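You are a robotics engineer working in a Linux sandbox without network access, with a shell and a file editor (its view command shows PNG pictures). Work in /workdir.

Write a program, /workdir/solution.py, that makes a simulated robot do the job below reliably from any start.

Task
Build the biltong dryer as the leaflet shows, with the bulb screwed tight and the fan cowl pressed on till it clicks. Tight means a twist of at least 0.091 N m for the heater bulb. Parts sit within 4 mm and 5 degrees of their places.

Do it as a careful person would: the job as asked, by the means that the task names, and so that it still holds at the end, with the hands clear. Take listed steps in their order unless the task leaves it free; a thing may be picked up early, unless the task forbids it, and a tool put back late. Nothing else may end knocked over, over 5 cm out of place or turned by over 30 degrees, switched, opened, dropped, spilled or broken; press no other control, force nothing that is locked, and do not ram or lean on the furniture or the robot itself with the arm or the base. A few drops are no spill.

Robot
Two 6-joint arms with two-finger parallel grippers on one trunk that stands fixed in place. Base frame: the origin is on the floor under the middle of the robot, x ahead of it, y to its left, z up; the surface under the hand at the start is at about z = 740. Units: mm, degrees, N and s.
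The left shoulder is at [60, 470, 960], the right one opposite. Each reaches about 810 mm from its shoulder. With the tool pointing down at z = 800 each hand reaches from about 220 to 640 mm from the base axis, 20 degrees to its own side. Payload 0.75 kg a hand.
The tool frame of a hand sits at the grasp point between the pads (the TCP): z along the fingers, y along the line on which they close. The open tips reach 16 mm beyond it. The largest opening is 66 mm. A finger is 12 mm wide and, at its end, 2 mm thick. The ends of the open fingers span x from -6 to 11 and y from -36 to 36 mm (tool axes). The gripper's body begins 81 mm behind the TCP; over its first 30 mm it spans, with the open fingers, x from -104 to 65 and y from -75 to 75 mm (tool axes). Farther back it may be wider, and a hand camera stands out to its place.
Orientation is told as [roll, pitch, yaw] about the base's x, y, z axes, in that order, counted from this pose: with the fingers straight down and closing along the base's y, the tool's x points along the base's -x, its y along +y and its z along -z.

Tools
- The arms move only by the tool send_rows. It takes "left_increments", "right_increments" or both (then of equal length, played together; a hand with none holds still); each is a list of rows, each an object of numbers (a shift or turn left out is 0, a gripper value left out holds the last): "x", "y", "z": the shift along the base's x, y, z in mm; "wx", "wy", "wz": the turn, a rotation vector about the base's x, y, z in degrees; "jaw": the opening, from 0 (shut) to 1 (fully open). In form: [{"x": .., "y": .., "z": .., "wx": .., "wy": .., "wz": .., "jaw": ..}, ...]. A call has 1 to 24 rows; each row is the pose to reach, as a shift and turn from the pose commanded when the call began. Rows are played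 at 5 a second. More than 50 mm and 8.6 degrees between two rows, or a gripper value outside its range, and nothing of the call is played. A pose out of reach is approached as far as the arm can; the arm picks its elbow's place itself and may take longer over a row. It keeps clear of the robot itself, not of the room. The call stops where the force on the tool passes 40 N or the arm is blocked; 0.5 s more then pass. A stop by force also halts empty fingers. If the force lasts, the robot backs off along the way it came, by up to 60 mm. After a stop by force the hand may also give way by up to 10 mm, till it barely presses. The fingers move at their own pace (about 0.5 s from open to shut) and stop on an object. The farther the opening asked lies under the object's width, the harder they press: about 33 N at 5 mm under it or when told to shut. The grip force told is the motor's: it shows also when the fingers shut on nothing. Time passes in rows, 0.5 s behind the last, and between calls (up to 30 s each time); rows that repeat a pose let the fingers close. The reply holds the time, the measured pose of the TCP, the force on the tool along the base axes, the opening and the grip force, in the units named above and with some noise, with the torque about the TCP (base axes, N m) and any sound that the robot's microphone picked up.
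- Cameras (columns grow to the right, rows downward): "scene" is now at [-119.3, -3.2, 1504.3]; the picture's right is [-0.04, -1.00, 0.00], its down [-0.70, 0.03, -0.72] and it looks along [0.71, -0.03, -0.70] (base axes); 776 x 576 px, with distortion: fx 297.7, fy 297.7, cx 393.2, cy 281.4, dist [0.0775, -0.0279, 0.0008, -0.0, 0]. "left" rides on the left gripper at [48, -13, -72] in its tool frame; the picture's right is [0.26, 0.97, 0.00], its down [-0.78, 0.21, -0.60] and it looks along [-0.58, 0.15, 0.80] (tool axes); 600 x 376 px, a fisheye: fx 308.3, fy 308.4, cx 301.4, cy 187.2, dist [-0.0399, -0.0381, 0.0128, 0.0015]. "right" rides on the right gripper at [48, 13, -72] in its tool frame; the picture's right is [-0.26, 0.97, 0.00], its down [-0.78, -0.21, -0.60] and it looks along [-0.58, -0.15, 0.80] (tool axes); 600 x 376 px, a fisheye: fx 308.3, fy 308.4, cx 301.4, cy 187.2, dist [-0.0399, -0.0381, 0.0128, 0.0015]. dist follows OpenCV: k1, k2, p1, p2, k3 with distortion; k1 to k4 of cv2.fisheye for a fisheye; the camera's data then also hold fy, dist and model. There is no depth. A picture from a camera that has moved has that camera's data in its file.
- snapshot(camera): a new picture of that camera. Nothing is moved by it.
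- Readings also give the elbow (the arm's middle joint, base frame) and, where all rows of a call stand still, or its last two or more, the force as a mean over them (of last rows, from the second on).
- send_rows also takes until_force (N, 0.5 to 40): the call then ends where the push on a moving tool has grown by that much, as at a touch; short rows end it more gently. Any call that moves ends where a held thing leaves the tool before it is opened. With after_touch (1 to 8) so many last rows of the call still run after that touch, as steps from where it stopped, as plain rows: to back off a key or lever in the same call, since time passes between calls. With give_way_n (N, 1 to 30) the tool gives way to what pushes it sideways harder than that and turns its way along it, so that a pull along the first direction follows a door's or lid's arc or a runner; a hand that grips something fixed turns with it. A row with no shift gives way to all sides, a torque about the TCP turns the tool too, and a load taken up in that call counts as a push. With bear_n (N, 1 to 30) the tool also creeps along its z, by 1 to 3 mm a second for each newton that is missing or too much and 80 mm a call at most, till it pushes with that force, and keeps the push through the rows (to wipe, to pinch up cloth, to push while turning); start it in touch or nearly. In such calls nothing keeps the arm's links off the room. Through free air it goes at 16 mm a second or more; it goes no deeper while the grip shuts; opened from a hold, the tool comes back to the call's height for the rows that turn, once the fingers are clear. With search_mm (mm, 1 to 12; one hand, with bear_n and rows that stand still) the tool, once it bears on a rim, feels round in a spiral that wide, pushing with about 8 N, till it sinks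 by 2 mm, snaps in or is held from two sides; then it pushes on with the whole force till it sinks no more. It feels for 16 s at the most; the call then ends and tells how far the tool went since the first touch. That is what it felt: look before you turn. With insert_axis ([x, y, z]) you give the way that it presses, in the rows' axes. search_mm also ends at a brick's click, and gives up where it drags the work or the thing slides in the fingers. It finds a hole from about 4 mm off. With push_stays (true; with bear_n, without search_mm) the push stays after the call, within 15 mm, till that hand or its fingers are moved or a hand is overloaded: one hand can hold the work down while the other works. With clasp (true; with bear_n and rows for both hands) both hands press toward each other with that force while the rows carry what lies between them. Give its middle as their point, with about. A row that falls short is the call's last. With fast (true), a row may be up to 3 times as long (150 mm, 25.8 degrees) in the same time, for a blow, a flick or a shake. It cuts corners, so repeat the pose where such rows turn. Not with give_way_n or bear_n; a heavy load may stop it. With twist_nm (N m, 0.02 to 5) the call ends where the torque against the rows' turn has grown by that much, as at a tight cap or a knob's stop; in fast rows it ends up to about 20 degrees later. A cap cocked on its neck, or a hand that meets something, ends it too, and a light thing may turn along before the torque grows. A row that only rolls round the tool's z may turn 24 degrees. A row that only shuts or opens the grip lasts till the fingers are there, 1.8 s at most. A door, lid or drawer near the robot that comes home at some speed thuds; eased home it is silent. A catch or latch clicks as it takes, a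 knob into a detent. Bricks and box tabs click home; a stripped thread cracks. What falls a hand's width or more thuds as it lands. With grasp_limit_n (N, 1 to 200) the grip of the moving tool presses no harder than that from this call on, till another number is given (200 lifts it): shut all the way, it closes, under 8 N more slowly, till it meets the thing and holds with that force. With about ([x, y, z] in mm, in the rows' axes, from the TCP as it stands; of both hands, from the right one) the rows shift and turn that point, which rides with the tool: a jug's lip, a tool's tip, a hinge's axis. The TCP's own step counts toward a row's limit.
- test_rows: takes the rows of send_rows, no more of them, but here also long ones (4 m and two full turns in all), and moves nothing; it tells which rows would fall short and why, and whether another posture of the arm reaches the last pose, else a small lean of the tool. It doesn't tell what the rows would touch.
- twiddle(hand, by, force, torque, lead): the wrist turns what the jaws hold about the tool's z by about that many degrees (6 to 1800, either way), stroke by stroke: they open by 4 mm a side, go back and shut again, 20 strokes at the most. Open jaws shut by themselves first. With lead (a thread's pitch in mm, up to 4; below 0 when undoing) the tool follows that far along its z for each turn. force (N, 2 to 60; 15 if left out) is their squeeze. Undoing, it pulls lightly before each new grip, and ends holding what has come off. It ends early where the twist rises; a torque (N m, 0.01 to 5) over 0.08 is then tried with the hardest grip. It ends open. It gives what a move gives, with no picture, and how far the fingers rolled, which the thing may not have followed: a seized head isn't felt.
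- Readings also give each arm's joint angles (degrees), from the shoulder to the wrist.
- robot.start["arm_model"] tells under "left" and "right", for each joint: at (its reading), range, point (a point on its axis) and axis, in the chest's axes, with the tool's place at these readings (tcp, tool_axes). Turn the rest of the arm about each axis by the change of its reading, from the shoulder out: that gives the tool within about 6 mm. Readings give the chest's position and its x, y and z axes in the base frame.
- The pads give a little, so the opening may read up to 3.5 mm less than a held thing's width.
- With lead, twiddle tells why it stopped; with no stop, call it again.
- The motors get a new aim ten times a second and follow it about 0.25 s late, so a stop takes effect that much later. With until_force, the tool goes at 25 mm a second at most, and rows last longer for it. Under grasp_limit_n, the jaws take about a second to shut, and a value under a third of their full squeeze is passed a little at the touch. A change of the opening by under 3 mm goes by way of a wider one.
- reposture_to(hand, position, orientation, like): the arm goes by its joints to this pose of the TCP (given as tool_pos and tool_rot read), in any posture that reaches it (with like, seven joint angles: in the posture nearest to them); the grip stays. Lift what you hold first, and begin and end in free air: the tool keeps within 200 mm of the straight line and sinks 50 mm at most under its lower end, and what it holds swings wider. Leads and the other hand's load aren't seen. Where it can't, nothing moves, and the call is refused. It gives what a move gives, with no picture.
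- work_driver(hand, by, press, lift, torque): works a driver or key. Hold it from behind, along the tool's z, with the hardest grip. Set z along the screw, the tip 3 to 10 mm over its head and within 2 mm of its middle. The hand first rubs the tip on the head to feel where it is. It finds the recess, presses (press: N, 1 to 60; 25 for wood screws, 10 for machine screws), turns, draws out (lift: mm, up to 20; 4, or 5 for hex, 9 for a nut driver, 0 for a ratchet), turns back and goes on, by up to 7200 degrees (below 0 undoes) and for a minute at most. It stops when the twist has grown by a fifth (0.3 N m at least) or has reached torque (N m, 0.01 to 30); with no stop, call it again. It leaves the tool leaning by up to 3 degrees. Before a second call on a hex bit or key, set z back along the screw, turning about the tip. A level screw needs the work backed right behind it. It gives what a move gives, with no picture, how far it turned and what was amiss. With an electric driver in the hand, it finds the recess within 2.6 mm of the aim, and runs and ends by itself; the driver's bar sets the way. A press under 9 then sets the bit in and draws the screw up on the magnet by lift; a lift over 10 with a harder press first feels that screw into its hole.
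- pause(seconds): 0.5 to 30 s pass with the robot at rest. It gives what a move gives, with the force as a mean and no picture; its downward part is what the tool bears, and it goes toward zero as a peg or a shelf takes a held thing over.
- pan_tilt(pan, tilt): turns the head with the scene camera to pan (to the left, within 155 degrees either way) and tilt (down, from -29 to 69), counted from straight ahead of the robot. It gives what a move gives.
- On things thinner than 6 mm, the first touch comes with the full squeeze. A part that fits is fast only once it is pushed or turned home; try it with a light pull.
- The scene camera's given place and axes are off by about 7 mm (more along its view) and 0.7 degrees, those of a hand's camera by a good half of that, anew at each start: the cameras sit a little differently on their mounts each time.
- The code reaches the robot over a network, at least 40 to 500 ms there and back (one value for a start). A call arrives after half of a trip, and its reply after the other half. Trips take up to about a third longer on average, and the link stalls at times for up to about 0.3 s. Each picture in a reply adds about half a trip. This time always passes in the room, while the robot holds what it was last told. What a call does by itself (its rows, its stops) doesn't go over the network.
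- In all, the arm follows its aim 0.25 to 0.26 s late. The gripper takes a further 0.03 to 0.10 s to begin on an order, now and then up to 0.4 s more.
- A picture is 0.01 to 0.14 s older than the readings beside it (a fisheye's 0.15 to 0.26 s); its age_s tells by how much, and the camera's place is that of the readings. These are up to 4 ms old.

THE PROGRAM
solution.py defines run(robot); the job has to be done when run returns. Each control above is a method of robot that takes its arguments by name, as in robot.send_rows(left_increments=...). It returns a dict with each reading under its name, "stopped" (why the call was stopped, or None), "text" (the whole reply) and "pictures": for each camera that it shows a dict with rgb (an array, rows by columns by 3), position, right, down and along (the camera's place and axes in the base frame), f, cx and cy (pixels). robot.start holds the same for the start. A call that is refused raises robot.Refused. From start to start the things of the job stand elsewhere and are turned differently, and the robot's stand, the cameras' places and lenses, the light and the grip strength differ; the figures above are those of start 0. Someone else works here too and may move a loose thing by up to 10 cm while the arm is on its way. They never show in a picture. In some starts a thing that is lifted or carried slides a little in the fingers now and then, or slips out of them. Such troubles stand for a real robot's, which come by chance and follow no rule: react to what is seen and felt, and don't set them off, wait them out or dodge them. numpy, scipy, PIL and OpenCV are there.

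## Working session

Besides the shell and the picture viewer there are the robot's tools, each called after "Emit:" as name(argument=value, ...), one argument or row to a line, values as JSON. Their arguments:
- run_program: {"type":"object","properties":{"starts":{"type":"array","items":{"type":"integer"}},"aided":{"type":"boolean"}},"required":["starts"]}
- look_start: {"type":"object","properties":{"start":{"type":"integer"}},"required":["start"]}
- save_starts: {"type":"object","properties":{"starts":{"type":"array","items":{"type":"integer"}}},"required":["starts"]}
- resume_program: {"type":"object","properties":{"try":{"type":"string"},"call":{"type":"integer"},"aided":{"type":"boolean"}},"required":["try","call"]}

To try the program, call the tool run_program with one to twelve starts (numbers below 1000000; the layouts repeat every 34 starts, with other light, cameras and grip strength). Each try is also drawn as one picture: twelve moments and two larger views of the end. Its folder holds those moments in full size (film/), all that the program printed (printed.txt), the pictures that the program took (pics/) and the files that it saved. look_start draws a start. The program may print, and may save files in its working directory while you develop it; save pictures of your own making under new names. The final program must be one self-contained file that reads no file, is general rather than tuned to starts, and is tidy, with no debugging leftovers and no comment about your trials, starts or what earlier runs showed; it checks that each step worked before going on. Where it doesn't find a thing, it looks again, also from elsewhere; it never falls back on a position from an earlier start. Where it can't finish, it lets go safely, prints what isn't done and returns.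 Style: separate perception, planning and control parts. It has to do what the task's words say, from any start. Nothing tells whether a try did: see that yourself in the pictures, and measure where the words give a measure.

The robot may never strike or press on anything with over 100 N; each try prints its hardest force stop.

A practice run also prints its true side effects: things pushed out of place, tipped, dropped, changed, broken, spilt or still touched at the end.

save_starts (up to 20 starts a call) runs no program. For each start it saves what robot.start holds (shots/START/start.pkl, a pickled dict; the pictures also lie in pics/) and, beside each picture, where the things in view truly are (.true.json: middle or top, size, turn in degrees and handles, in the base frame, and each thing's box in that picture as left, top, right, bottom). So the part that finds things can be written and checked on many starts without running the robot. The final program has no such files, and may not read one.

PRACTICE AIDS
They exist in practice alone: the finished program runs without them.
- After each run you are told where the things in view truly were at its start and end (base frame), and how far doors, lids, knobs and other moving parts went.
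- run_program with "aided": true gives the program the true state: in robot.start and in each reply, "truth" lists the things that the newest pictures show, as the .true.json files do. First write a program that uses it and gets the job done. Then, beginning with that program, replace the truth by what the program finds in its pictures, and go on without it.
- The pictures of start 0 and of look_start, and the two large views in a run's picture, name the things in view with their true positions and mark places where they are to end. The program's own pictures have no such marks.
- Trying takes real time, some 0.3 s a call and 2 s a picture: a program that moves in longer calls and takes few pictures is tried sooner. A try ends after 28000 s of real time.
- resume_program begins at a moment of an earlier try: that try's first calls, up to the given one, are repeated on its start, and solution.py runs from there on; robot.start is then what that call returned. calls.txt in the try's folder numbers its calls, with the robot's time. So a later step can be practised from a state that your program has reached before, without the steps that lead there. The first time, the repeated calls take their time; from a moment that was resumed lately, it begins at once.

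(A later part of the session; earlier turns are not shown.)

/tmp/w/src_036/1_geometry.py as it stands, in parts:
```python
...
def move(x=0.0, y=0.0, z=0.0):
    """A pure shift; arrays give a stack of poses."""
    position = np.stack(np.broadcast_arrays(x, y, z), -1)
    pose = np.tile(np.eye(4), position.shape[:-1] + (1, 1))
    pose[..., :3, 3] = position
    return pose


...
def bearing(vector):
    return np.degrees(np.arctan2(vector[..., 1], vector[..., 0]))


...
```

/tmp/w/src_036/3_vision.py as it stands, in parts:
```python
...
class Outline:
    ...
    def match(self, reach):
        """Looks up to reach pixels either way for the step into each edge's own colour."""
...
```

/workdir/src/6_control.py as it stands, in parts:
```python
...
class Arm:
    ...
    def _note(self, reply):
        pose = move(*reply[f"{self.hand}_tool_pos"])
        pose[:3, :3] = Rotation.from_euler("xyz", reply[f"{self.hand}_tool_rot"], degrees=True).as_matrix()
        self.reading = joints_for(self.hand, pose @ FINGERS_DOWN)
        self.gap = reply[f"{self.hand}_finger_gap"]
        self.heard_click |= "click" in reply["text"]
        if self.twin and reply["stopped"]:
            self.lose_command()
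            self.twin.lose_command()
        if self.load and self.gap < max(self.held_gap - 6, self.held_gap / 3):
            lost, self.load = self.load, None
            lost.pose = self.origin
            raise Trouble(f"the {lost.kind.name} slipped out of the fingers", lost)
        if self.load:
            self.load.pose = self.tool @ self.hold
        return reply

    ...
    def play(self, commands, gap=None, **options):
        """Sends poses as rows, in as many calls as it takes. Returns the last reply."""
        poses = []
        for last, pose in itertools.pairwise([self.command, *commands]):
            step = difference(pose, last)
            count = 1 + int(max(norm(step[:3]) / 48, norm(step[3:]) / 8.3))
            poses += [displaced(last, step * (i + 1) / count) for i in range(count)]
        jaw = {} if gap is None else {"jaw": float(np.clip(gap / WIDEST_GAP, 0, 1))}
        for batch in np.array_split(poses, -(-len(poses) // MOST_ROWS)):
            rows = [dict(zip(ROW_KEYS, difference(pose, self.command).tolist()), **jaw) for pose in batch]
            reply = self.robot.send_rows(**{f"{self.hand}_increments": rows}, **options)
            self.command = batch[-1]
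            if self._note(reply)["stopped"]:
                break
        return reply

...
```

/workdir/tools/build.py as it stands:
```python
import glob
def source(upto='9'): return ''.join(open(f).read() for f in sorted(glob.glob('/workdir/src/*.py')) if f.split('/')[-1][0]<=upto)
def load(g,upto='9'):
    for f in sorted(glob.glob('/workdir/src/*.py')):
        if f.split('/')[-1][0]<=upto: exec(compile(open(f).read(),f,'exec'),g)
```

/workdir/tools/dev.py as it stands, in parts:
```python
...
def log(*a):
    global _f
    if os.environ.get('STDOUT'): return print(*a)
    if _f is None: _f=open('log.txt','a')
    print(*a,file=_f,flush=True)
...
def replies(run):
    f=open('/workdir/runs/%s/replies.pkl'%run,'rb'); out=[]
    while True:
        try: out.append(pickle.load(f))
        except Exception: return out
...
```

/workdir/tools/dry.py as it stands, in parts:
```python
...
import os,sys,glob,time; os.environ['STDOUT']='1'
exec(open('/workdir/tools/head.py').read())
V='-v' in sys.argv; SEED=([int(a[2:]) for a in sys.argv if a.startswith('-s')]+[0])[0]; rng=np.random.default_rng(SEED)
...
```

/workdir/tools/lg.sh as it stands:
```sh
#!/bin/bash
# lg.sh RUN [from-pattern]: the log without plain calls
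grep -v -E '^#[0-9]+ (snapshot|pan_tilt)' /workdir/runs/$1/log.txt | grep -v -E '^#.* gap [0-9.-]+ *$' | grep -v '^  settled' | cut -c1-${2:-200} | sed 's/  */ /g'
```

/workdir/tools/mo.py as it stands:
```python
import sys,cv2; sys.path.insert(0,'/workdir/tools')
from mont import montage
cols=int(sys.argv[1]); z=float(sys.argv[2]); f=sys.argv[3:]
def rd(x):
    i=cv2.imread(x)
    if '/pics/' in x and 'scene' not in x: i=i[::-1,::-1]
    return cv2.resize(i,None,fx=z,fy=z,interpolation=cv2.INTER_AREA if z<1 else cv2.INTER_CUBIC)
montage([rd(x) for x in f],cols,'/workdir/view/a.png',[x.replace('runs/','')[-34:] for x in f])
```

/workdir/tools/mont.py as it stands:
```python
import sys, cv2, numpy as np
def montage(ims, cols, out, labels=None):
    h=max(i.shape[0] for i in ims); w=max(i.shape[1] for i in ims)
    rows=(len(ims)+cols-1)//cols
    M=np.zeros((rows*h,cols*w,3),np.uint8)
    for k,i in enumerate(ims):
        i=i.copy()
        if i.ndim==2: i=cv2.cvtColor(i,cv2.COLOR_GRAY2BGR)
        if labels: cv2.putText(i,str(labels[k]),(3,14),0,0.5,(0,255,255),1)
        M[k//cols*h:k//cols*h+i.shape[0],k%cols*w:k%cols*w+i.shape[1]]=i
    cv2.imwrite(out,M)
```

```bash
cd /workdir; R=runs/037_start44; python tools/mo.py 1 0.6 $R/o_0485_relate.jpg $R/o_0493_relate.jpg $R/o_0505_relate.jpg; tools/lg.sh 037_start44 | sed -n '/TAKE lid/,$p' | head -40
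```

```text
TAKE lid [353.5 333.8 754.1] yaw -84.3 lean 0.1 [0.8 0.95] left tilt 22 roll 0
 refine lid:0.94(251) (0.3 -0.7 -0.3 -0.1 0 0)
 relate lid:0.72(266)/0.81(114) base:0.00(0)/0.00(0) post:0.00(0)/0.00(0) post:0.00(0)/0.54(37) post:0.00(0)/0.50(28) post:0.00(0)/0.00(0) mesh :0.00(0)/0.20(1) mesh :0.00(0)/0.33(2) (0 0.1 -0.2 0.2 
 SIGHT [ 1.3 -1.8 32.3 -0.4 -0.5 0.2]
 relate lid:0.71(266)/0.85(119) base:0.00(0)/0.00(0) post:0.00(0)/0.00(0) post:0.00(0)/0.63(23) post:0.00(0)/0.44(14) post:0.00(0)/0.00(0) mesh :0.00(0)/0.00(0) mesh :0.00(0)/0.00(0) (-0.4 -0.1 0.5 0
 SIGHT [-4.9 -5.7 27.7 4.1 -3.4 0.4]
 CARRIED [ 3.8 0.5 8. -0.8 -0.6 -0.4] dq [ 0. -0.7 -0.3 -0.1 -0.1 -0.4]
 relate lid:0.74(265)/0.86(121) base:0.00(0)/0.00(0) post:0.00(0)/0.00(0) post:0.00(0)/0.25(12) post:0.00(0)/0.56(12) post:0.00(0)/0.00(0) mesh :0.00(0)/0.00(0) mesh :0.00(0)/0.00(0) (-0.5 -0.2 0.7 0
 SIGHT [ 2.8 0.6 7.6 -0.7 0.8 -0.4]
 relate lid:0.73(259)/0.93(116) base:0.00(0)/0.00(0) post:0.00(0)/0.00(0) post:0.00(0)/0.27(11) post:0.00(0)/0.62(12) post:0.00(0)/0.00(0) mesh :0.00(0)/0.00(0) mesh :0.00(0)/0.00(0) (-0.5 -0.5 1 0.1
 SIGHT [ 2.1 0.8 5.3 -0.3 2.8 -0.2]
 relate lid:0.75(256)/0.91(118) base:0.00(0)/0.00(0) post:0.00(0)/0.00(0) post:0.00(0)/0.25(12) post:0.00(0)/0.50(12) post:0.00(0)/0.00(0) mesh :0.00(0)/0.00(0) mesh :0.00(0)/0.00(0) (-0.3 0 0.7 0.1 
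 SIGHT [ 2.6 -1.4 7.5 -0.8 0.9 -0.4]
 relate lid:0.75(256)/0.84(114) base:0.00(0)/0.00(0) post:0.00(0)/0.00(0) post:0.00(0)/0.56(35) post:0.00(0)/0.76(34) post:0.00(0)/0.00(0) mesh :0.00(0)/0.55(7) mesh :0.00(0)/0.44(5) (0.1 -0.1 -0.4 0
 SIGHT [ 4.3 -3.9 39. -1.7 0.2 -0.8]
 relate lid:0.72(257)/0.89(102) base:0.00(0)/0.00(0) post:0.00(0)/0.00(0) post:0.00(0)/0.59(35) post:0.00(0)/0.42(36) post:0.00(0)/0.00(0) mesh :0.00(0)/0.50(4) mesh :0.00(0)/0.62(9) (-0.4 -0.2 0 0.1
 SIGHT [-4.6 2.7 32. -5.1 -3.4 -0.2]
 CARRIED [ 3.8 -7.2 9.2 -0.9 -0.8 -0.4] dq [ 0.2 -0.4 -0.9 -0.4 0. -0.2]
 relate lid:0.72(256)/0.89(125) base:0.00(0)/0.00(0) post:0.00(0)/0.00(0) post:0.00(0)/0.29(10) post:0.00(0)/0.27(7) post:0.00(0)/0.00(0) mesh :0.00(0)/0.00(0) mesh :0.00(0)/0.00(0) (-0.7 -0.2 0.7 0.
 SIGHT [ 3.6 -7.3 8.5 -0.9 -1. -0.5]
 relate lid:0.72(256)/0.89(119) base:0.00(0)/0.00(0) post:0.00(0)/0.00(0) post:0.00(0)/0.29(10) post:0.00(0)/0.42(8) post:0.00(0)/0.00(0) mesh :0.00(0)/0.00(0) mesh :0.00(0)/0.00(0) (-0.8 -0.1 0.9 0.
 SIGHT [ 2.7 -6. 6.6 0.1 -1. -0.6]
 relate lid:0.72(256)/0.89(121) base:0.00(0)/0.00(0) post:0.00(0)/0.00(0) post:0.00(0)/0.29(10) post:0.00(0)/0.42(8) post:0.00(0)/0.00(0) mesh :0.00(0)/0.00(0) mesh :0.00(0)/0.00(0) (-0.7 -0.3 0.8 0.
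 SIGHT [ 2.8 -6.2 7. -0.2 -1.2 -0.7]
 relate lid:0.73(256)/0.84(111) base:0.00(0)/0.00(0) post:0.00(0)/0.00(0) post:0.00(0)/0.69(35) post:0.00(0)/0.75(36) post:0.00(0)/0.00(0) mesh :0.00(0)/0.56(5) mesh :0.00(0)/0.10(6) (0.2 -0.5 -0.3 0
 SIGHT [ 5.6 -8.1 41.6 -1.3 -2. -0.7]
 relate lid:0.75(257)/0.84(109) base:0.00(0)/0.00(0) post:0.00(0)/0.00(0) post:0.00(0)/0.30(39) post:0.00(0)/0.69(31) post:0.00(0)/0.00(0) mesh :0.00(0)/0.33(8) mesh :0.00(0)/0.00(4) (-0.9 -0.6 1.2 0
 SIGHT [ 6.8 2.3 30.7 -4.9 2.6 0.3]
 CARRIED [ 0.7 -7.5 8.6 -0.7 -1.1 -0.6] dq [ 0.1 -0.1 -1.1 -0.7 0. -0.3]
 relate lid:0.73(255)/0.88(123) base:0.00(0)/0.00(0) post:0.00(0)/0.00(0) post:0.00(0)/0.29(10) post:0.00(0)/0.58(8) post:0.00(0)/0.00(0) mesh :0.00(0)/0.00(0) mesh :0.00(0)/0.00(0) (-0.5 -0.2 0.6 0.
 SIGHT [ 0.3 -7.6 9. -0.7 -0.1 -0.7]
 relate lid:0.73(256)/0.90(117) base:0.00(0)/0.00(0) post:0.00(0)/0.00(0) post:0.00(0)/0.29(10) post:0.00(0)/0.54(9) post:0.00(0)/0.00(0) mesh :0.00(0)/0.00(0) mesh :0.00(0)/0.00(0) (-0.7 -0.2 0.8 0.
 SIGHT [-0.6 -4.2 8.4 -0.1 -0.1 -0.9]
 relate lid:0.72(256)/0.86(120) base:0.00(0)/0.00(0) post:0.00(0)/0.00(0) post:0.00(0)/0.29(10) post:0.00(0)/0.50(8) post:0.00(0)/0.00(0) mesh :0.00(0)/0.00(0) mesh :0.00(0)/0.00(0) (-0.5 -0.2 0.8 0 
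 SIGHT [-0.7 -5.8 8.7 -0.3 0.1 -0.8]
TROUBLE the lid doesn't go in
 relate lid:0.69(257)/0.85(115) base:0.00(0)/0.00(0) post:0.00(0)/0.00(0) post:0.00(0)/0.61(29) post:0.00(0)/0.81(28) post:0.00(0)/0.00(0) mesh :0.00(0)/0.20(1) mesh :0.00(0)/0.17(2) (-0.2 -0.3 0 0.1
 SIGHT [ 2. -0.1 32.4 0. -0.8 0.1]
 relate lid:0.76(244)/0.88(135) base:0.00(0)/0.00(0) post:0.00(0)/0.00(0) post:0.00(0)/0.20(6) post:0.00(0)/0.42(8) post:0.00(0)/0.00(0) mesh :0.00(0)/0.00(0) mesh :0.00(0)/0.00(0) (-0.7 -0.3 0.6 0.1
 relate lid:0.76(243)/0.88(136) base:0.00(0)/0.00(0) post:0.00(0)/0.00(0) post:0.00(0)/0.20(6) post:0.00(0)/0.42(8) post:0.00(0)/0.00(0) mesh :0.00(0)/0.00(0) mesh :0.00(0)/0.00(0) (-0.2 0 0.1 0 0.1 
```

View /workdir/view/a.png

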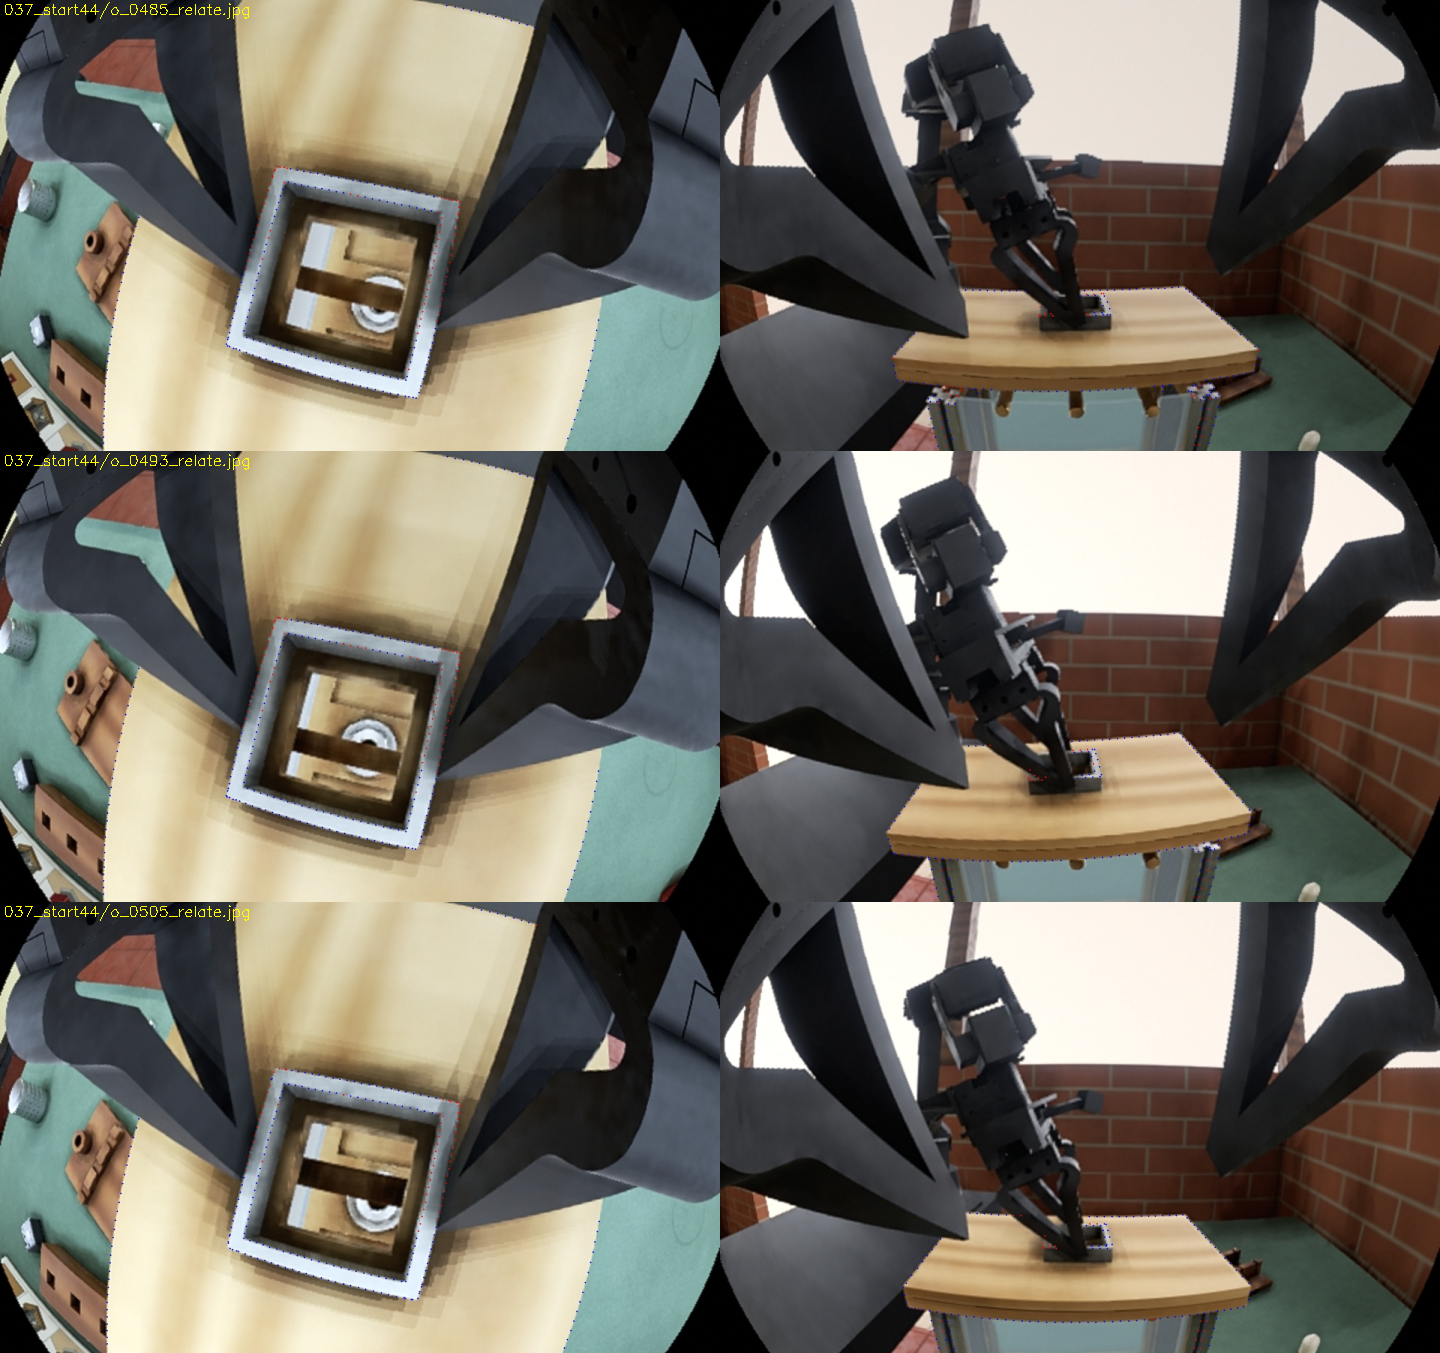

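```bash
cd /workdir; for s in 37 39 42 44; do echo "== $s"; grep -v snapshot runs/037_start$s/log.txt | sed -n '/TAKE base/,/CHECKPOINT.*base/p' | cut -c1-150 | sed 's/  */ /g; s/cpu[0-9.]* //' | head -24; done
```

```text
== 37
TAKE base [529.3 79.2 763.9] yaw 9.0 lean 0.0 [0.73 0.93] left tilt 22 roll 0
#71 send r 20 t182.8 [299.0, -441.6, 1073.7] F [1.1, 0.8, -1.3] gap 66.0 
#72 send l 21 t187.6 [489.5, 249.9, 955.8] F [-14.7, 7.5, -2.8] gap 64.6 
#73 send l 21 t192.4 [508.9, 95.5, 827.3] F [1.0, -1.9, -2.5] gap 64.6 
 refine base:0.97(188) (-2 -1.3 1 -0.5 0.4 -0.1)
#75 send l 2 t193.6 [509.0, 95.3, 827.4] F [7.8, -7.8, -0.8] gap 58.7 
#76 send l 11 t196.4 [523.2, 89.4, 789.8] F [7.1, -3.9, -2.7] gap 58.7 
#77 send l 3 t197.6 [520.0, 88.7, 789.1] F [-10.6, 8.6, -1.1] gap 58.7 
#78 send l 3 t198.7 [520.8, 90.8, 789.2] F [-6.2, 6.6, -0.2] gap 58.7 
 settled [-0.8 -0.3 -0.5 -0.4 -0. -0. ]
#79 send l 2 t199.9 [520.7, 90.3, 789.4] F [-1.5, 1.6, -0.7] gap 45.3 
#80 send l 22 t204.9 [451.1, 76.6, 787.8] F [13.5, -8.1, 0.8] gap 44.4 
#81 send l 20 t207.7 [396.7, 58.8, 789.0] F [-10.2, 13.5, 1.9] gap 0.0 stopped in row 12 (left hand): the held thing left the tool; CM 
TROUBLE the base slipped out of the fingers
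#82 send l 2 t208.7 [397.5, 58.1, 789.6] F [-9.8, 13.0, 2.8] gap 0.0 
#83 send l 2 t209.8 [398.9, 56.4, 791.6] F [-12.0, 18.6, 2.3] gap 8.2 
#84 repo l 0 t210.6 [398.8, 57.0, 791.7] F [-1.3, 3.0, -1.6] gap 8.2 
#85 send l 9 t213.0 [390.9, 47.9, 821.7] F [3.5, -5.7, -0.3] gap 8.2 
#86 send l 2 t214.3 [390.9, 47.9, 821.7] F [3.8, -7.6, 0.0] gap 66.0 
#87 send l 15 t217.9 [401.4, 326.1, 1025.5] F [15.0, -7.1, 3.2] gap 66.0 
#88 send l 14 t221.3 [291.9, 434.3, 1077.1] F [-6.1, 0.0, -8.3] gap 66.0 
#90 send l 13 t224.6 [378.8, 205.9, 1020.1] F [-13.0, 9.3, -5.3] gap 66.0 
#91 send l 12 t227.5 [336.6, 59.9, 942.4] F [0.4, -0.5, -1.3] gap 66.0 
#93 send l 17 t231.7 [430.8, 85.7, 926.8] F [-15.2, 16.3, -2.3] gap 66.0 
== 39
TAKE base [649.7 202. 763.8] yaw -4.4 lean 0.0 [0.57 0.92] left tilt 45 roll 0
#74 send l 18 t206.9 [637.4, 375.5, 1009.9] F [-13.6, 3.6, 0.0] gap 65.7 
#75 send l 17 t210.9 [612.8, 177.1, 826.2] F [2.9, -1.6, -1.7] gap 65.7 
 refine base:0.91(214) (0 0.8 0.8 0.1 -0.1 0.2)
#77 send l 2 t212.5 [612.5, 176.3, 825.8] F [9.2, -7.6, -2.0] gap 58.8 
#78 send l 11 t215.6 [643.8, 182.9, 792.3] F [10.6, -8.2, -4.7] gap 58.8 
#79 send l 3 t216.9 [643.8, 185.0, 792.2] F [-1.1, -0.7, -0.5] gap 58.8 
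 settled [-0.3 -0.2 0.2 -0.2 0.2 -0.1]
#80 send l 2 t218.2 [643.9, 184.8, 792.7] F [4.8, -3.3, -0.2] gap 44.1 
#81 send l 14 t221.8 [588.4, 188.4, 791.0] F [16.8, -8.6, -1.7] gap 44.1 
#82 send l 13 t225.0 [553.3, 189.0, 790.0] F [3.5, -1.7, -0.2] gap 44.1 
#83 send l 20 t228.4 [513.6, 177.6, 788.3] F [-6.3, 4.9, 0.1] gap 0.0 stopped in row 14 (left hand): the held thing left the tool; CM 
TROUBLE the base slipped out of the fingers
#84 send l 2 t229.5 [514.4, 177.1, 789.1] F [-5.5, 5.2, 1.3] gap 0.0 
#85 send l 2 t230.8 [515.3, 177.4, 789.5] F [-3.1, 1.4, 2.3] gap 8.0 
#86 repo l 0 t231.7 [515.4, 177.3, 789.6] F [2.5, 0.3, -1.3] gap 8.0 
#87 send l 9 t234.2 [495.4, 180.2, 812.6] F [-1.1, 1.4, -1.9] gap 8.0 
#88 send l 2 t235.7 [495.1, 180.4, 812.4] F [-0.8, -0.2, -2.6] gap 65.8 
#89 send l 15 t239.4 [461.5, 351.2, 1020.6] F [9.9, -6.0, -0.4] gap 65.8 
#90 send l 14 t242.9 [307.1, 438.8, 1075.2] F [-0.7, 1.3, -4.7] gap 65.8 
#92 send l 24 t248.8 [467.9, 228.7, 893.7] F [7.4, -6.7, -0.7] gap 65.8 
#94 send l 14 t252.6 [427.8, 119.0, 925.6] F [2.8, -1.4, -6.0] gap 65.8 
#95 send l 14 t256.1 [383.5, 46.1, 957.5] F [3.8, -6.1, 2.2] gap 65.8 
#97 send l 13 t259.7 [393.1, 314.4, 1064.9] F [11.8, -6.9, 4.2] gap 65.8 
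== 42
TAKE base [573.3 125.3 763.9] yaw 3.3 lean 0.0 [0.7 0.91] left tilt 45 roll 0
#95 send l 17 t245.3 [569.5, 402.7, 977.4] F [-13.8, 4.7, 0.1] gap 65.4 
#96 send l 16 t249.1 [539.8, 141.9, 822.6] F [5.5, -5.4, -1.3] gap 65.4 
 refine base:0.86(201) (-1.8 -1.4 0.8 -0.2 0.2 -0.2)
#98 send l 2 t250.2 [539.2, 141.9, 821.9] F [2.5, -0.2, -2.1] gap 58.5 
#99 send l 11 t253.0 [569.9, 143.5, 788.6] F [1.9, -0.3, -1.5] gap 58.5 
#100 send l 3 t254.1 [569.2, 145.0, 788.3] F [-7.7, 9.2, -0.5] gap 58.5 
 settled [-1. -0.3 -0.8 -0.1 0. -0.1]
#101 send l 2 t255.3 [569.1, 144.8, 788.3] F [-6.4, 7.3, 0.0] gap 45.3 
#102 send l 17 t259.3 [514.7, 182.0, 789.9] F [16.4, -8.8, -2.2] gap 45.3 
#103 send l 17 t262.5 [437.3, 170.5, 787.2] F [-4.4, 2.8, 0.6] gap 0.3 stopped in row 13 (left hand): the held thing left the tool; CM 
TROUBLE the base slipped out of the fingers
#104 send l 2 t263.5 [437.6, 170.4, 787.4] F [-4.7, 2.7, 1.1] gap 0.3 
#105 send l 2 t265.0 [437.7, 170.2, 787.6] F [-4.7, 6.4, 0.7] gap 8.0 
#106 repo l 0 t265.8 [437.6, 170.3, 787.4] F [0.6, -0.3, -2.6] gap 8.0 
#107 send l 9 t268.2 [415.7, 170.8, 807.7] F [-2.3, 2.9, -2.9] gap 8.0 
#108 send l 2 t269.6 [416.0, 170.1, 807.6] F [-2.9, 3.6, -2.1] gap 65.6 
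#109 send l 14 t273.0 [400.5, 404.4, 985.8] F [3.3, -1.6, -6.8] gap 65.6 
#110 send l 14 t276.3 [292.7, 431.2, 1078.6] F [7.2, -2.2, 5.4] gap 65.6 
#112 send l 22 t281.5 [435.0, 143.3, 936.9] F [1.0, -1.3, -0.7] gap 65.6 
#114 send l 14 t285.0 [492.6, 157.0, 959.8] F [-18.1, 15.1, -5.4] gap 65.6 
#115 send l 14 t288.4 [528.4, 170.7, 981.1] F [13.0, -9.4, 4.6] gap 65.6 
#117 send l 14 t291.9 [416.6, 366.5, 1073.6] F [14.3, -5.5, 4.4] gap 65.6 
#118 send l 14 t295.3 [290.2, 431.1, 1076.0] F [0.7, 1.2, -3.1] gap 65.6 
== 44
TAKE base [523.4 104.8 763.9] yaw -3.0 lean 0.0 [0.74 0.9 ] left tilt 22 roll 0
#54 send l 17 t153.0 [497.7, 278.0, 967.2] F [-15.4, 4.2, -1.9] gap 64.8 
#55 send l 16 t156.8 [516.2, 110.5, 834.8] F [9.6, -6.6, -1.5] gap 64.8 
 refine base:0.90(226) (-1 0.6 -0.4 0.1 0.1 0.1)
#57 send l 2 t158.2 [514.9, 111.5, 833.5] F [11.7, -8.0, -0.5] gap 58.9 
#58 send l 11 t161.0 [522.1, 100.5, 793.9] F [-6.9, 5.3, -2.7] gap 58.9 
#59 send l 3 t162.2 [523.7, 102.3, 793.7] F [3.9, -3.0, -0.9] gap 58.9 
 settled [-0.9 0.4 -0.1 -0. 0.2 0. ]
#60 send l 2 t163.4 [523.6, 102.0, 793.8] F [-3.2, 1.9, -0.5] gap 44.0 
#61 send l 23 t168.1 [531.9, 104.1, 797.6] F [-5.9, 5.2, -0.7] gap 0.0 stopped in row 21 (left hand): the held thing left the tool; CM 
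TROUBLE the base slipped out of the fingers
#62 send l 2 t169.1 [531.9, 104.1, 797.7] F [-5.7, 5.6, -0.8] gap 0.0 
#63 send l 2 t170.7 [532.4, 104.4, 797.9] F [4.6, -4.3, 0.4] gap 8.1 
#64 repo l 0 t171.6 [531.8, 104.1, 797.7] F [-5.7, 4.9, -1.3] gap 8.1 
#65 send l 9 t174.1 [521.1, 104.5, 825.4] F [7.7, -8.5, -1.3] gap 8.1 
#66 send l 2 t175.5 [520.7, 105.0, 825.3] F [-1.5, 2.6, -1.7] gap 66.3 
#67 send l 13 t178.9 [441.8, 352.7, 1020.6] F [14.5, -6.3, 1.7] gap 66.3 
#68 send l 13 t182.2 [301.6, 440.2, 1074.3] F [-2.1, -1.1, -4.6] gap 66.3 
#70 send l 24 t187.8 [384.1, 127.4, 882.7] F [2.1, -2.1, -2.6] gap 66.3 
#72 send l 18 t192.2 [425.9, 274.4, 981.2] F [-5.5, 3.7, -6.1] gap 66.3 
#74 send l 13 t195.6 [363.5, 377.4, 1044.0] F [12.9, -3.7, 2.7] gap 66.3 
#75 send l 13 t198.8 [302.1, 440.0, 1074.5] F [3.3, -2.0, 0.9] gap 66.3 
REFOUND base [505.6 108.4 763.8] yaw 6.1 lean 0.0 [0.87 0.94]
TAKE base [505.6 108.4 763.8] yaw 6.1 lean 0.0 [0.87 0.94] left tilt 14 roll 0
```

```bash
cd /workdir; cat tools/dev.py tools/replay.py | cut -c1-220
```

```text
# development harness: exec'd after the sources
import pickle,time,os,sys,traceback,io,gzip
np.set_printoptions(precision=2,suppress=True,linewidth=200)
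from mont import montage
_f=None; T0=time.time(); MINUTES=1000
def log(*a):
    global _f
    if os.environ.get('STDOUT'): return print(*a)
    if _f is None: _f=open('log.txt','a')
    print(*a,file=_f,flush=True)
KNOWN=('clock','left_','right_','chest','head pan','right joints','left joints','stops so far','stopped in')
def extra(rep): return [l for l in rep['text'].split('\n') if l.strip() and not l.startswith(KNOWN)]
class Spy:
    def __init__(s,robot,n=0):
        s.r=robot; s.n=n; s.start=robot.start; s.Refused=robot.Refused; s.shop=None; s.truth=robot.start.get('truth'); s.f=open('replies.pkl','wb'); pickle.dump(('start',{},dict(robot.start)),s.f); s.cpu=time.process_tim
    def __getattr__(s,name):
        def call(**kw):
            cpu=time.process_time()-s.cpu; t=time.time()
            if t>T0+60*MINUTES: raise TimeoutError('dev limit')
            try: rep=getattr(s.r,name)(**kw)
            except s.Refused as e:
                s.n+=1; log('#%d'%s.n,name,'REFUSED',e); raise
            s.n+=1; s.last=rep
            if rep.get('truth'): s.truth=rep['truth']
            pickle.dump((name,kw,dict(rep)),s.f); s.f.flush()
            h=kw.get('hand') or next((k[:-11] for k in kw if k.endswith('_increments')),None)
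            o={k:v for k,v in kw.items() if not k.endswith('_increments') and k not in('hand','position','orientation')}
            if h: log('#%d'%s.n,name[:4],h[0],len(kw.get(h+'_increments',[])),'cpu%.1f'%cpu,'t%.1f'%rep['clock'],rep[h+'_tool_pos'],'F',rep[h+'_ft_force'],'gap',rep[h+'_finger_gap'],o or '',(rep['stopped'] or '').replace
            else: log('#%d'%s.n,name,'cpu%.1f'%cpu,o)
            s.cpu=time.process_time(); return rep
        return call
def replies(run):
    f=open('/workdir/runs/%s/replies.pkl'%run,'rb'); out=[]
    while True:
        try: out.append(pickle.load(f))
        except Exception: return out
class _P(pickle.Pickler):
    def persistent_id(s,o):
        if isinstance(o,Kind): return ('k',o.name)
        if o is PLATFORM: return ('p',)
        if isinstance(o,Spy): return ('r',)
        if isinstance(o,type) and globals().get(o.__name__) is o and o.__module__==Thing.__module__: return ('c',o.__name__)
def save(o,name):
    if hasattr(o,'__dict__'): o.chance=CHANCE.bit_generator.state
    with open(name,'wb') as f: _P(f).dump(o)
def restore(path,robot=None):
    kinds={k.name:k for k in globals().values() if isinstance(k,Kind)}
    class U(pickle.Unpickler):
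        def persistent_load(s,i): return kinds[i[1]] if i[0]=='k' else PLATFORM if i[0]=='p' else globals()[i[1]] if i[0]=='c' else robot
    o=U(open(path if path[0]=='/' else '/workdir/runs/'+path,'rb')).load()
    if hasattr(o,'chance'): CHANCE.bit_generator.state=o.chance
    return o
def checkpoint(shop,tag=''):
    save(shop,'ck%d.pkl'%shop.robot.n); log('CHECKPOINT',shop.robot.n,tag)
def desc(t): return '%s %s yaw %.1f lean %.1f %s'%(t.kind.name,t.middle.round(1),bearing(t.pose[:3,0]),lean(t.pose),np.array(getattr(t,'note',[])))
def draw(pic,outs=(),things=(),z=1,flip=True):
    im=cv2.resize(pic.rgb[...,::-1],None,fx=z,fy=z,interpolation=cv2.INTER_CUBIC)
    for t in things:
        for s in t.kind.solids:
            for a,b in s.outline(apply(inv(t.pose),pic.eye)[0]):
                P=apply(t.pose,np.linspace(a,b,8)); u=pic.project(P)
                if abs(u).max()<1500 and (unit(P-pic.eye)@pic.pose[:3,2]).min()>.2: cv2.polylines(im,[np.round(((u+.5)*z-.5)*16).astype(np.int32)],False,(255,0,255),1,cv2.LINE_AA,4)
    for o in outs:
        if o.picture is pic and len(o.points):
            for u,a in zip(o.pixels(),o.agreeing()): cv2.circle(im,tuple(np.round((u+.5)*z-.5).astype(int)),1,(255,0,0) if a else (0,0,255),-1)
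    return np.ascontiguousarray(im[::-1,::-1]) if pic.fisheye and flip else im
PICS=[]
_dev=Eyes.develop
def _develop(self,camera,data):
    p=_dev(self,camera,data); p.name='%s%d'%(camera,getattr(self.robot,'n',0)); PICS.append(p); del PICS[:-14]; return p
Eyes.develop=_develop
class Replay:
    class Refused(Exception): pass
    def __init__(s,run,skip=0):
        s.R=replies(run); s.start=s.R[0][2]; s.i=skip
    n=property(lambda s:s.i)
    def __getattr__(s,name):
        def call(**k):
            s.i+=1; n,_,r=s.R[s.i]; assert n==name,(s.i,n,name); return r
        return call
def seq(run):
    """pictures with the last readings before them"""
    out=[]; last=None
    for n,k,r in replies(run):
        if n=='snapshot': out.append((k['camera'],r['pictures'][k['camera']],last))
        else: last=r
    return out
```

```bash
cd /workdir; cat tools/head.py; cat > /tmp/w/b.py <<'E'
exec(open('/workdir/tools/head.py').read())
import re
for s in sys.argv[1:]:
    run='037_start'+s; R=replies(run); L=open('/workdir/runs/%s/log.txt'%run).read().split('\n'); print('==',s)
    for i,l in enumerate(L):
        if l.startswith('TAKE base'):
            n=int(next(re.match(r'#(\d+)',x) for x in L[i:] if x.startswith('#')).group(1)); h='left' if 'left' in l else 'right'
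            while not (R[n][0]=='send_rows' and R[n][1].get(h+'_increments',[{}])[0].get('jaw')==0): n+=1
            def tr(rng):
                for m in rng:
                    if R[m][0]=='snapshot':
                        for t in R[m][2]['truth']:
                            if t['name']=='dryer base': return np.round(t['centre'][:2]),t['yaw']
            print(l[-22:],'true',*tr(range(n,0,-1)),end=' | ')
            while 1:
                r=R[n][2]; T=move(*r[h+'_tool_pos']); T[:3,:3]=Rotation.from_euler('xyz',r[h+'_tool_rot'],degrees=True).as_matrix(); T=T@FINGERS_DOWN@PINCH
                print('%d,%d,%.0f y%d g%.0f;'%(*T[:3,3],bearing(T[:3,1]),r[h+'_finger_gap']),end=' ')
                if not 40<r[h+'_finger_gap']<48: break
                n+=1
            print('true',*tr(range(n,len(R))))
E
STDOUT=1 python /tmp/w/b.py 34 35 37 38 39 42 43 44
```

```text
import sys,os; sys.path.insert(0,'/workdir/tools'); os.environ['OPENBLAS_NUM_THREADS']='1'
import build; build.load(globals()); exec(compile(open('/workdir/tools/dev.py').read(),'/workdir/tools/dev.py','exec'))
== 34
5] left tilt 45 roll 0 true [495.  11.] -88.0 | 485,5,773 y179 g45; 411,32,772 y175 g45; 347,33,772 y173 g44; 347,33,772 y173 g44; 347,33,773 y173 g52; true [360.  34.] -79.0
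== 35
3] left tilt 29 roll 0 true [681. 255.] 139.0 | 682,258,782 y79 g45; 633,242,778 y114 g0; true [665. 256.] 140.0
1] left tilt 29 roll 0 true [665. 256.] 140.0 | 664,260,782 y-83 g44; 604,264,782 y-78 g44; 566,229,780 y-58 g44; 519,186,780 y-38 g44; 466,172,781 y-33 g44; 385,154,779 y-24 g44; 385,154,779 y-24 g44; 385,154,779 y-24 g52; true [392. 158.] -163.0
== 37
3] left tilt 22 roll 0 true [526.  78.] 9.0 | 526,88,781 y-106 g45; 457,78,780 y-71 g44; 401,63,781 y-49 g0; true [433.  64.] 33.0
7] left tilt 14 roll 0 true [433.  64.] 33.0 | 433,70,784 y-158 g44; 378,70,785 y167 g45; 378,70,785 y167 g45; 379,70,785 y167 g53; true [378.  66.] 5.0
== 38
5] left tilt 45 roll 0 true [595.   6.] 6.0 | 597,6,783 y19 g44; 541,16,784 y21 g44; 480,30,785 y10 g44; 421,52,785 y5 g44; 383,69,785 y0 g44; 383,69,785 y0 g44; 383,69,786 y0 g52; true [380.  71.] -13.0
2] left tilt 52 roll 0 true [595.   6.] 6.0 | 597,6,783 y19 g44; 541,16,784 y21 g44; 480,30,785 y10 g44; 421,52,785 y5 g44; 383,69,785 y0 g44; 383,69,785 y0 g44; 383,69,786 y0 g52; true [380.  71.] -13.0
== 39
2] left tilt 45 roll 0 true [654. 195.] 175.0 | 648,185,783 y98 g44; 593,188,782 y98 g44; 557,189,780 y93 g44; 517,176,779 y80 g0; true [563. 188.] 168.0
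5] left tilt 22 roll 0 true [563. 188.] 168.0 | 560,186,781 y33 g44; 483,192,779 y0 g45; 445,165,779 y-6 g45; 375,121,778 y-27 g45; 322,78,777 y-46 g0; true [349. 103.] 136.0
92] left tilt 0 roll 0 true [349. 103.] 136.0 | 345,97,778 y15 g45; 354,74,777 y-33 g44; 354,75,777 y-33 g44; 354,74,777 y-33 g52; true [360.  87.] 131.0
94] left tilt 0 roll 0 true [360.  87.] 131.0 | 358,79,780 y-109 g45; 363,49,777 y-64 g40; true [352.  50.] 138.0
93] left tilt 7 roll 0 true [352.  50.] 138.0 | 348,44,780 y-177 g44; 376,96,779 y173 g45; 329,63,777 y139 g44; 327,61,778 y138 g44; 328,62,778 y139 g52; true [334.  73.] 126.0
97] left tilt 0 roll 0 true [334.  73.] 126.0 | 330,65,780 y-99 g44; 366,103,778 y-95 g45; 383,97,778 y-59 g0; true [355.  82.] 123.0
95] left tilt 0 roll 0 true [355.  82.] 123.0 | 351,75,780 y-117 g46; 353,79,777 y-62 g41; 352,80,777 y-63 g40; 352,80,777 y-62 g48; 354,77,819 y-62 g48; 354,77,819 y-62 g66; true [341.  81.] 138.0
88] left tilt 0 roll 0 true [341.  81.] 138.0 | 337,74,778 y-177 g44; 359,106,778 y164 g45; 345,70,777 y124 g45; 345,70,777 y124 g45; 345,70,778 y124 g52; true [351.  80.] 113.0
== 42
1] left tilt 45 roll 0 true [566. 123.] 3.0 | 573,145,779 y100 g45; 518,182,780 y101 g45; 441,170,778 y96 g0; true [471. 149.] 1.0
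9] left tilt 14 roll 0 true [471. 149.] 1.0 | 472,160,782 y-83 g45; 400,109,781 y-81 g46; 363,69,779 y-81 g46; 363,69,779 y-81 g46; 364,69,780 y-81 g54; true [364.  56.] 2.0
== 43
6] left tilt 37 roll 0 true [588. 162.] -98.0 | 587,160,783 y98 g44; 536,134,783 y108 g44; 451,126,783 y108 g44; 375,110,784 y109 g44; 346,72,784 y105 g44; 346,72,784 y105 g44; 346,72,784 y105 g52; true [349.  74.] -90.0
== 44
 ] left tilt 22 roll 0 true [525. 104.] -3.0 | 524,101,783 y41 g44; 532,103,787 y86 g0; true [508. 108.] 6.0
4] left tilt 14 roll 0 true [508. 108.] 6.0 | 507,103,785 y-114 g45; 442,101,784 y-113 g45; 395,62,784 y-118 g45; 395,62,784 y-118 g45; 396,61,785 y-118 g53; true [398.  66.] 8.0
```

```bash
cd /workdir; cat > /tmp/w/g.py <<'E'
exec(open('/workdir/tools/head.py').read())
import re
what=sys.argv[1]
for run in sys.argv[2:]:
    R=replies(run); L=open('/workdir/runs/%s/log.txt'%run).read().split('\n'); print('==',run)
    for i,l in enumerate(L):
        if l.startswith('TAKE '+what):
          try:
            n=int(next(re.match(r'#(\d+)',x) for x in L[i:] if x.startswith('#')).group(1)); h='left' if 'left' in l else 'right'
            rf=next(x for x in L[i:] if x.startswith('  refine'))
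            while not (R[n][0]=='send_rows' and R[n][1].get(h+'_increments',[{}])[0].get('jaw')==0): n+=1
            print(n,l[-20:],rf[8:],end=' | ')
            for m in range(n-1,n+5):
                r=R[m][2]
                if R[m][0]!='send_rows': continue
                T=move(*r[h+'_tool_pos']); T[:3,:3]=Rotation.from_euler('xyz',r[h+'_tool_rot'],degrees=True).as_matrix(); T=T@FINGERS_DOWN@PINCH
                print('%.1f g%.1f f%.0f Fz%.0f;'%(T[2,3],r[h+'_finger_gap'],r[h+'_grasp_force'],r[h+'_ft_force'][2]),end=' ')
            print()
          except Exception: pass
E
STDOUT=1 python /tmp/w/g.py lid 037_start{38,44,42,37}; STDOUT=1 python /tmp/w/g.py notched 037_start37
```

```text
== 037_start38
631  left tilt 22 roll 0  lid:0.97(229) (0.3 -2.4 -0.9 0 0.1 0) | 769.4 g65.5 f0 Fz-2; 769.5 g49.4 f33 Fz-0; 801.0 g49.4 f33 Fz-5; 1053.6 g49.4 f32 Fz-7; 993.7 g49.4 f33 Fz-2; 993.4 g49.4 f33 Fz2; 
724  left tilt 22 roll 0  lid:0.98(229) (0.3 0.2 0.3 0 0 0) | 769.6 g66.1 f0 Fz-2; 769.7 g49.4 f33 Fz-0; 803.7 g49.4 f33 Fz-2; 932.1 g0.0 f24 Fz5; 1063.7 g0.0 f23 Fz-5; 
742  left tilt 22 roll 0  lid:0.97(230) (-0.6 -1.4 -1 0.1 -0.1 0.1) | 768.6 g66.2 f0 Fz-3; 768.7 g49.6 f32 Fz-0; 802.4 g49.6 f33 Fz-2; 1035.0 g49.3 f32 Fz-7; 995.6 g0.2 f26 Fz-1; 
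== 037_start44
479  left tilt 22 roll 0  lid:0.94(251) (0.3 -0.7 -0.3 -0.1 0 0) | 766.3 g65.9 f0 Fz-1; 766.4 g49.5 f33 Fz-1; 799.4 g49.5 f33 Fz-4; 1046.4 g49.5 f33 Fz-9; 987.7 g49.5 f33 Fz-8; 989.8 g49.5 f33 Fz-6; 
696  left tilt 22 roll 0  lid:0.96(249) (0 0.6 0.3 -0.1 -0.2 0.1) | 765.4 g66.0 f0 Fz-2; 765.6 g49.5 f33 Fz0; 796.6 g49.5 f33 Fz-4; 931.8 g0.0 f23 Fz2; 1015.1 g0.0 f23 Fz-7; 
715  left tilt 29 roll 0  lid:0.97(249) (0.1 -0.2 -0.3 -0.1 -0.1 0) | 767.2 g65.8 f0 Fz-2; 767.4 g49.3 f32 Fz-0; 799.1 g49.3 f33 Fz-4; 1040.0 g49.3 f33 Fz-6; 990.8 g49.3 f34 Fz1; 
919  left tilt 29 roll 0  lid:0.96(252) (0.5 -0.1 0 -0.2 -0.2 0.1) | 766.0 g66.2 f0 Fz-4; 765.8 g49.3 f33 Fz1; 797.3 g49.3 f33 Fz-4; 1025.5 g49.3 f33 Fz-9; 991.8 g49.3 f33 Fz-4; 992.6 g49.3 f33 Fz-3; 
== 037_start42
589  left tilt 29 roll 0  lid:0.95(247) (1 -1.3 -0.1 -0.1 -0.1 -0.1) | 767.8 g65.6 f0 Fz-2; 768.0 g49.6 f24 Fz-0; 799.7 g49.6 f24 Fz-4; 984.5 g49.6 f24 Fz2; 984.0 g49.6 f24 Fz-1; 
805  left tilt 29 roll 0  lid:0.96(245) (-0.2 0 -0.1 0 -0.1 0.2) | 767.5 g65.7 f0 Fz-0; 767.8 g49.6 f24 Fz0; 798.3 g49.6 f25 Fz-5; 1034.8 g49.6 f24 Fz-9; 985.6 g49.6 f24 Fz1; 984.5 g49.6 f24 Fz-0; 
== 037_start37
545  left tilt 22 roll 0  lid:0.93(238) (0.6 -1.2 -0.1 -0.3 -0.1 -0.2) | 767.7 g65.6 f0 Fz-3; 767.8 g49.4 f33 Fz-0; 801.4 g49.4 f32 Fz-2; 984.9 g49.4 f33 Fz1; 985.1 g49.4 f34 Fz-2; 985.0 g49.4 f33 Fz-2; 
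== 037_start37
310 left tilt 38 roll -7  notch:0.63(119) (-0.6 -2.5 0 -0.1 0.6 0.1) | 911.6 g17.8 f0 Fz-3; 911.2 g4.1 f33 Fz-0; 963.2 g3.4 f33 Fz-2; 1093.8 g3.4 f33 Fz-3; 1119.0 g3.4 f33 Fz-4; 1095.3 g3.3 f33 Fz0; 
342 left tilt 30 roll 21  notch:0.81(75) (-1.3 1.1 -1.1 0.3 0.4 0.8) | 902.2 g18.2 f0 Fz2; 902.4 g8.7 f33 Fz-1; 902.4 g22.7 f0 Fz0; 902.7 g22.7 f0 Fz-2; 903.0 g30.7 f0 Fz1; 930.9 g30.7 f0 Fz0; 
372 left tilt 30 roll 21  notch:0.84(73) (-0.7 0.5 -0.7 0.2 0.3 0.1) | 901.8 g17.8 f0 Fz1; 901.9 g8.9 f33 Fz0; 902.0 g23.0 f0 Fz-0; 902.1 g23.0 f0 Fz-3; 902.3 g30.8 f0 Fz0; 929.1 g30.8 f0 Fz0; 
407 left tilt 32 roll 16  notch:0.82(69) (-0.6 0.8 -0.4 0.1 0.2 -0.3) | 905.5 g17.7 f0 Fz-2; 907.0 g6.4 f33 Fz-0; 958.4 g3.6 f34 Fz4; 1100.5 g3.6 f33 Fz8; 1098.9 g3.6 f33 Fz-6; 1100.2 g3.6 f33 Fz-3; 
```

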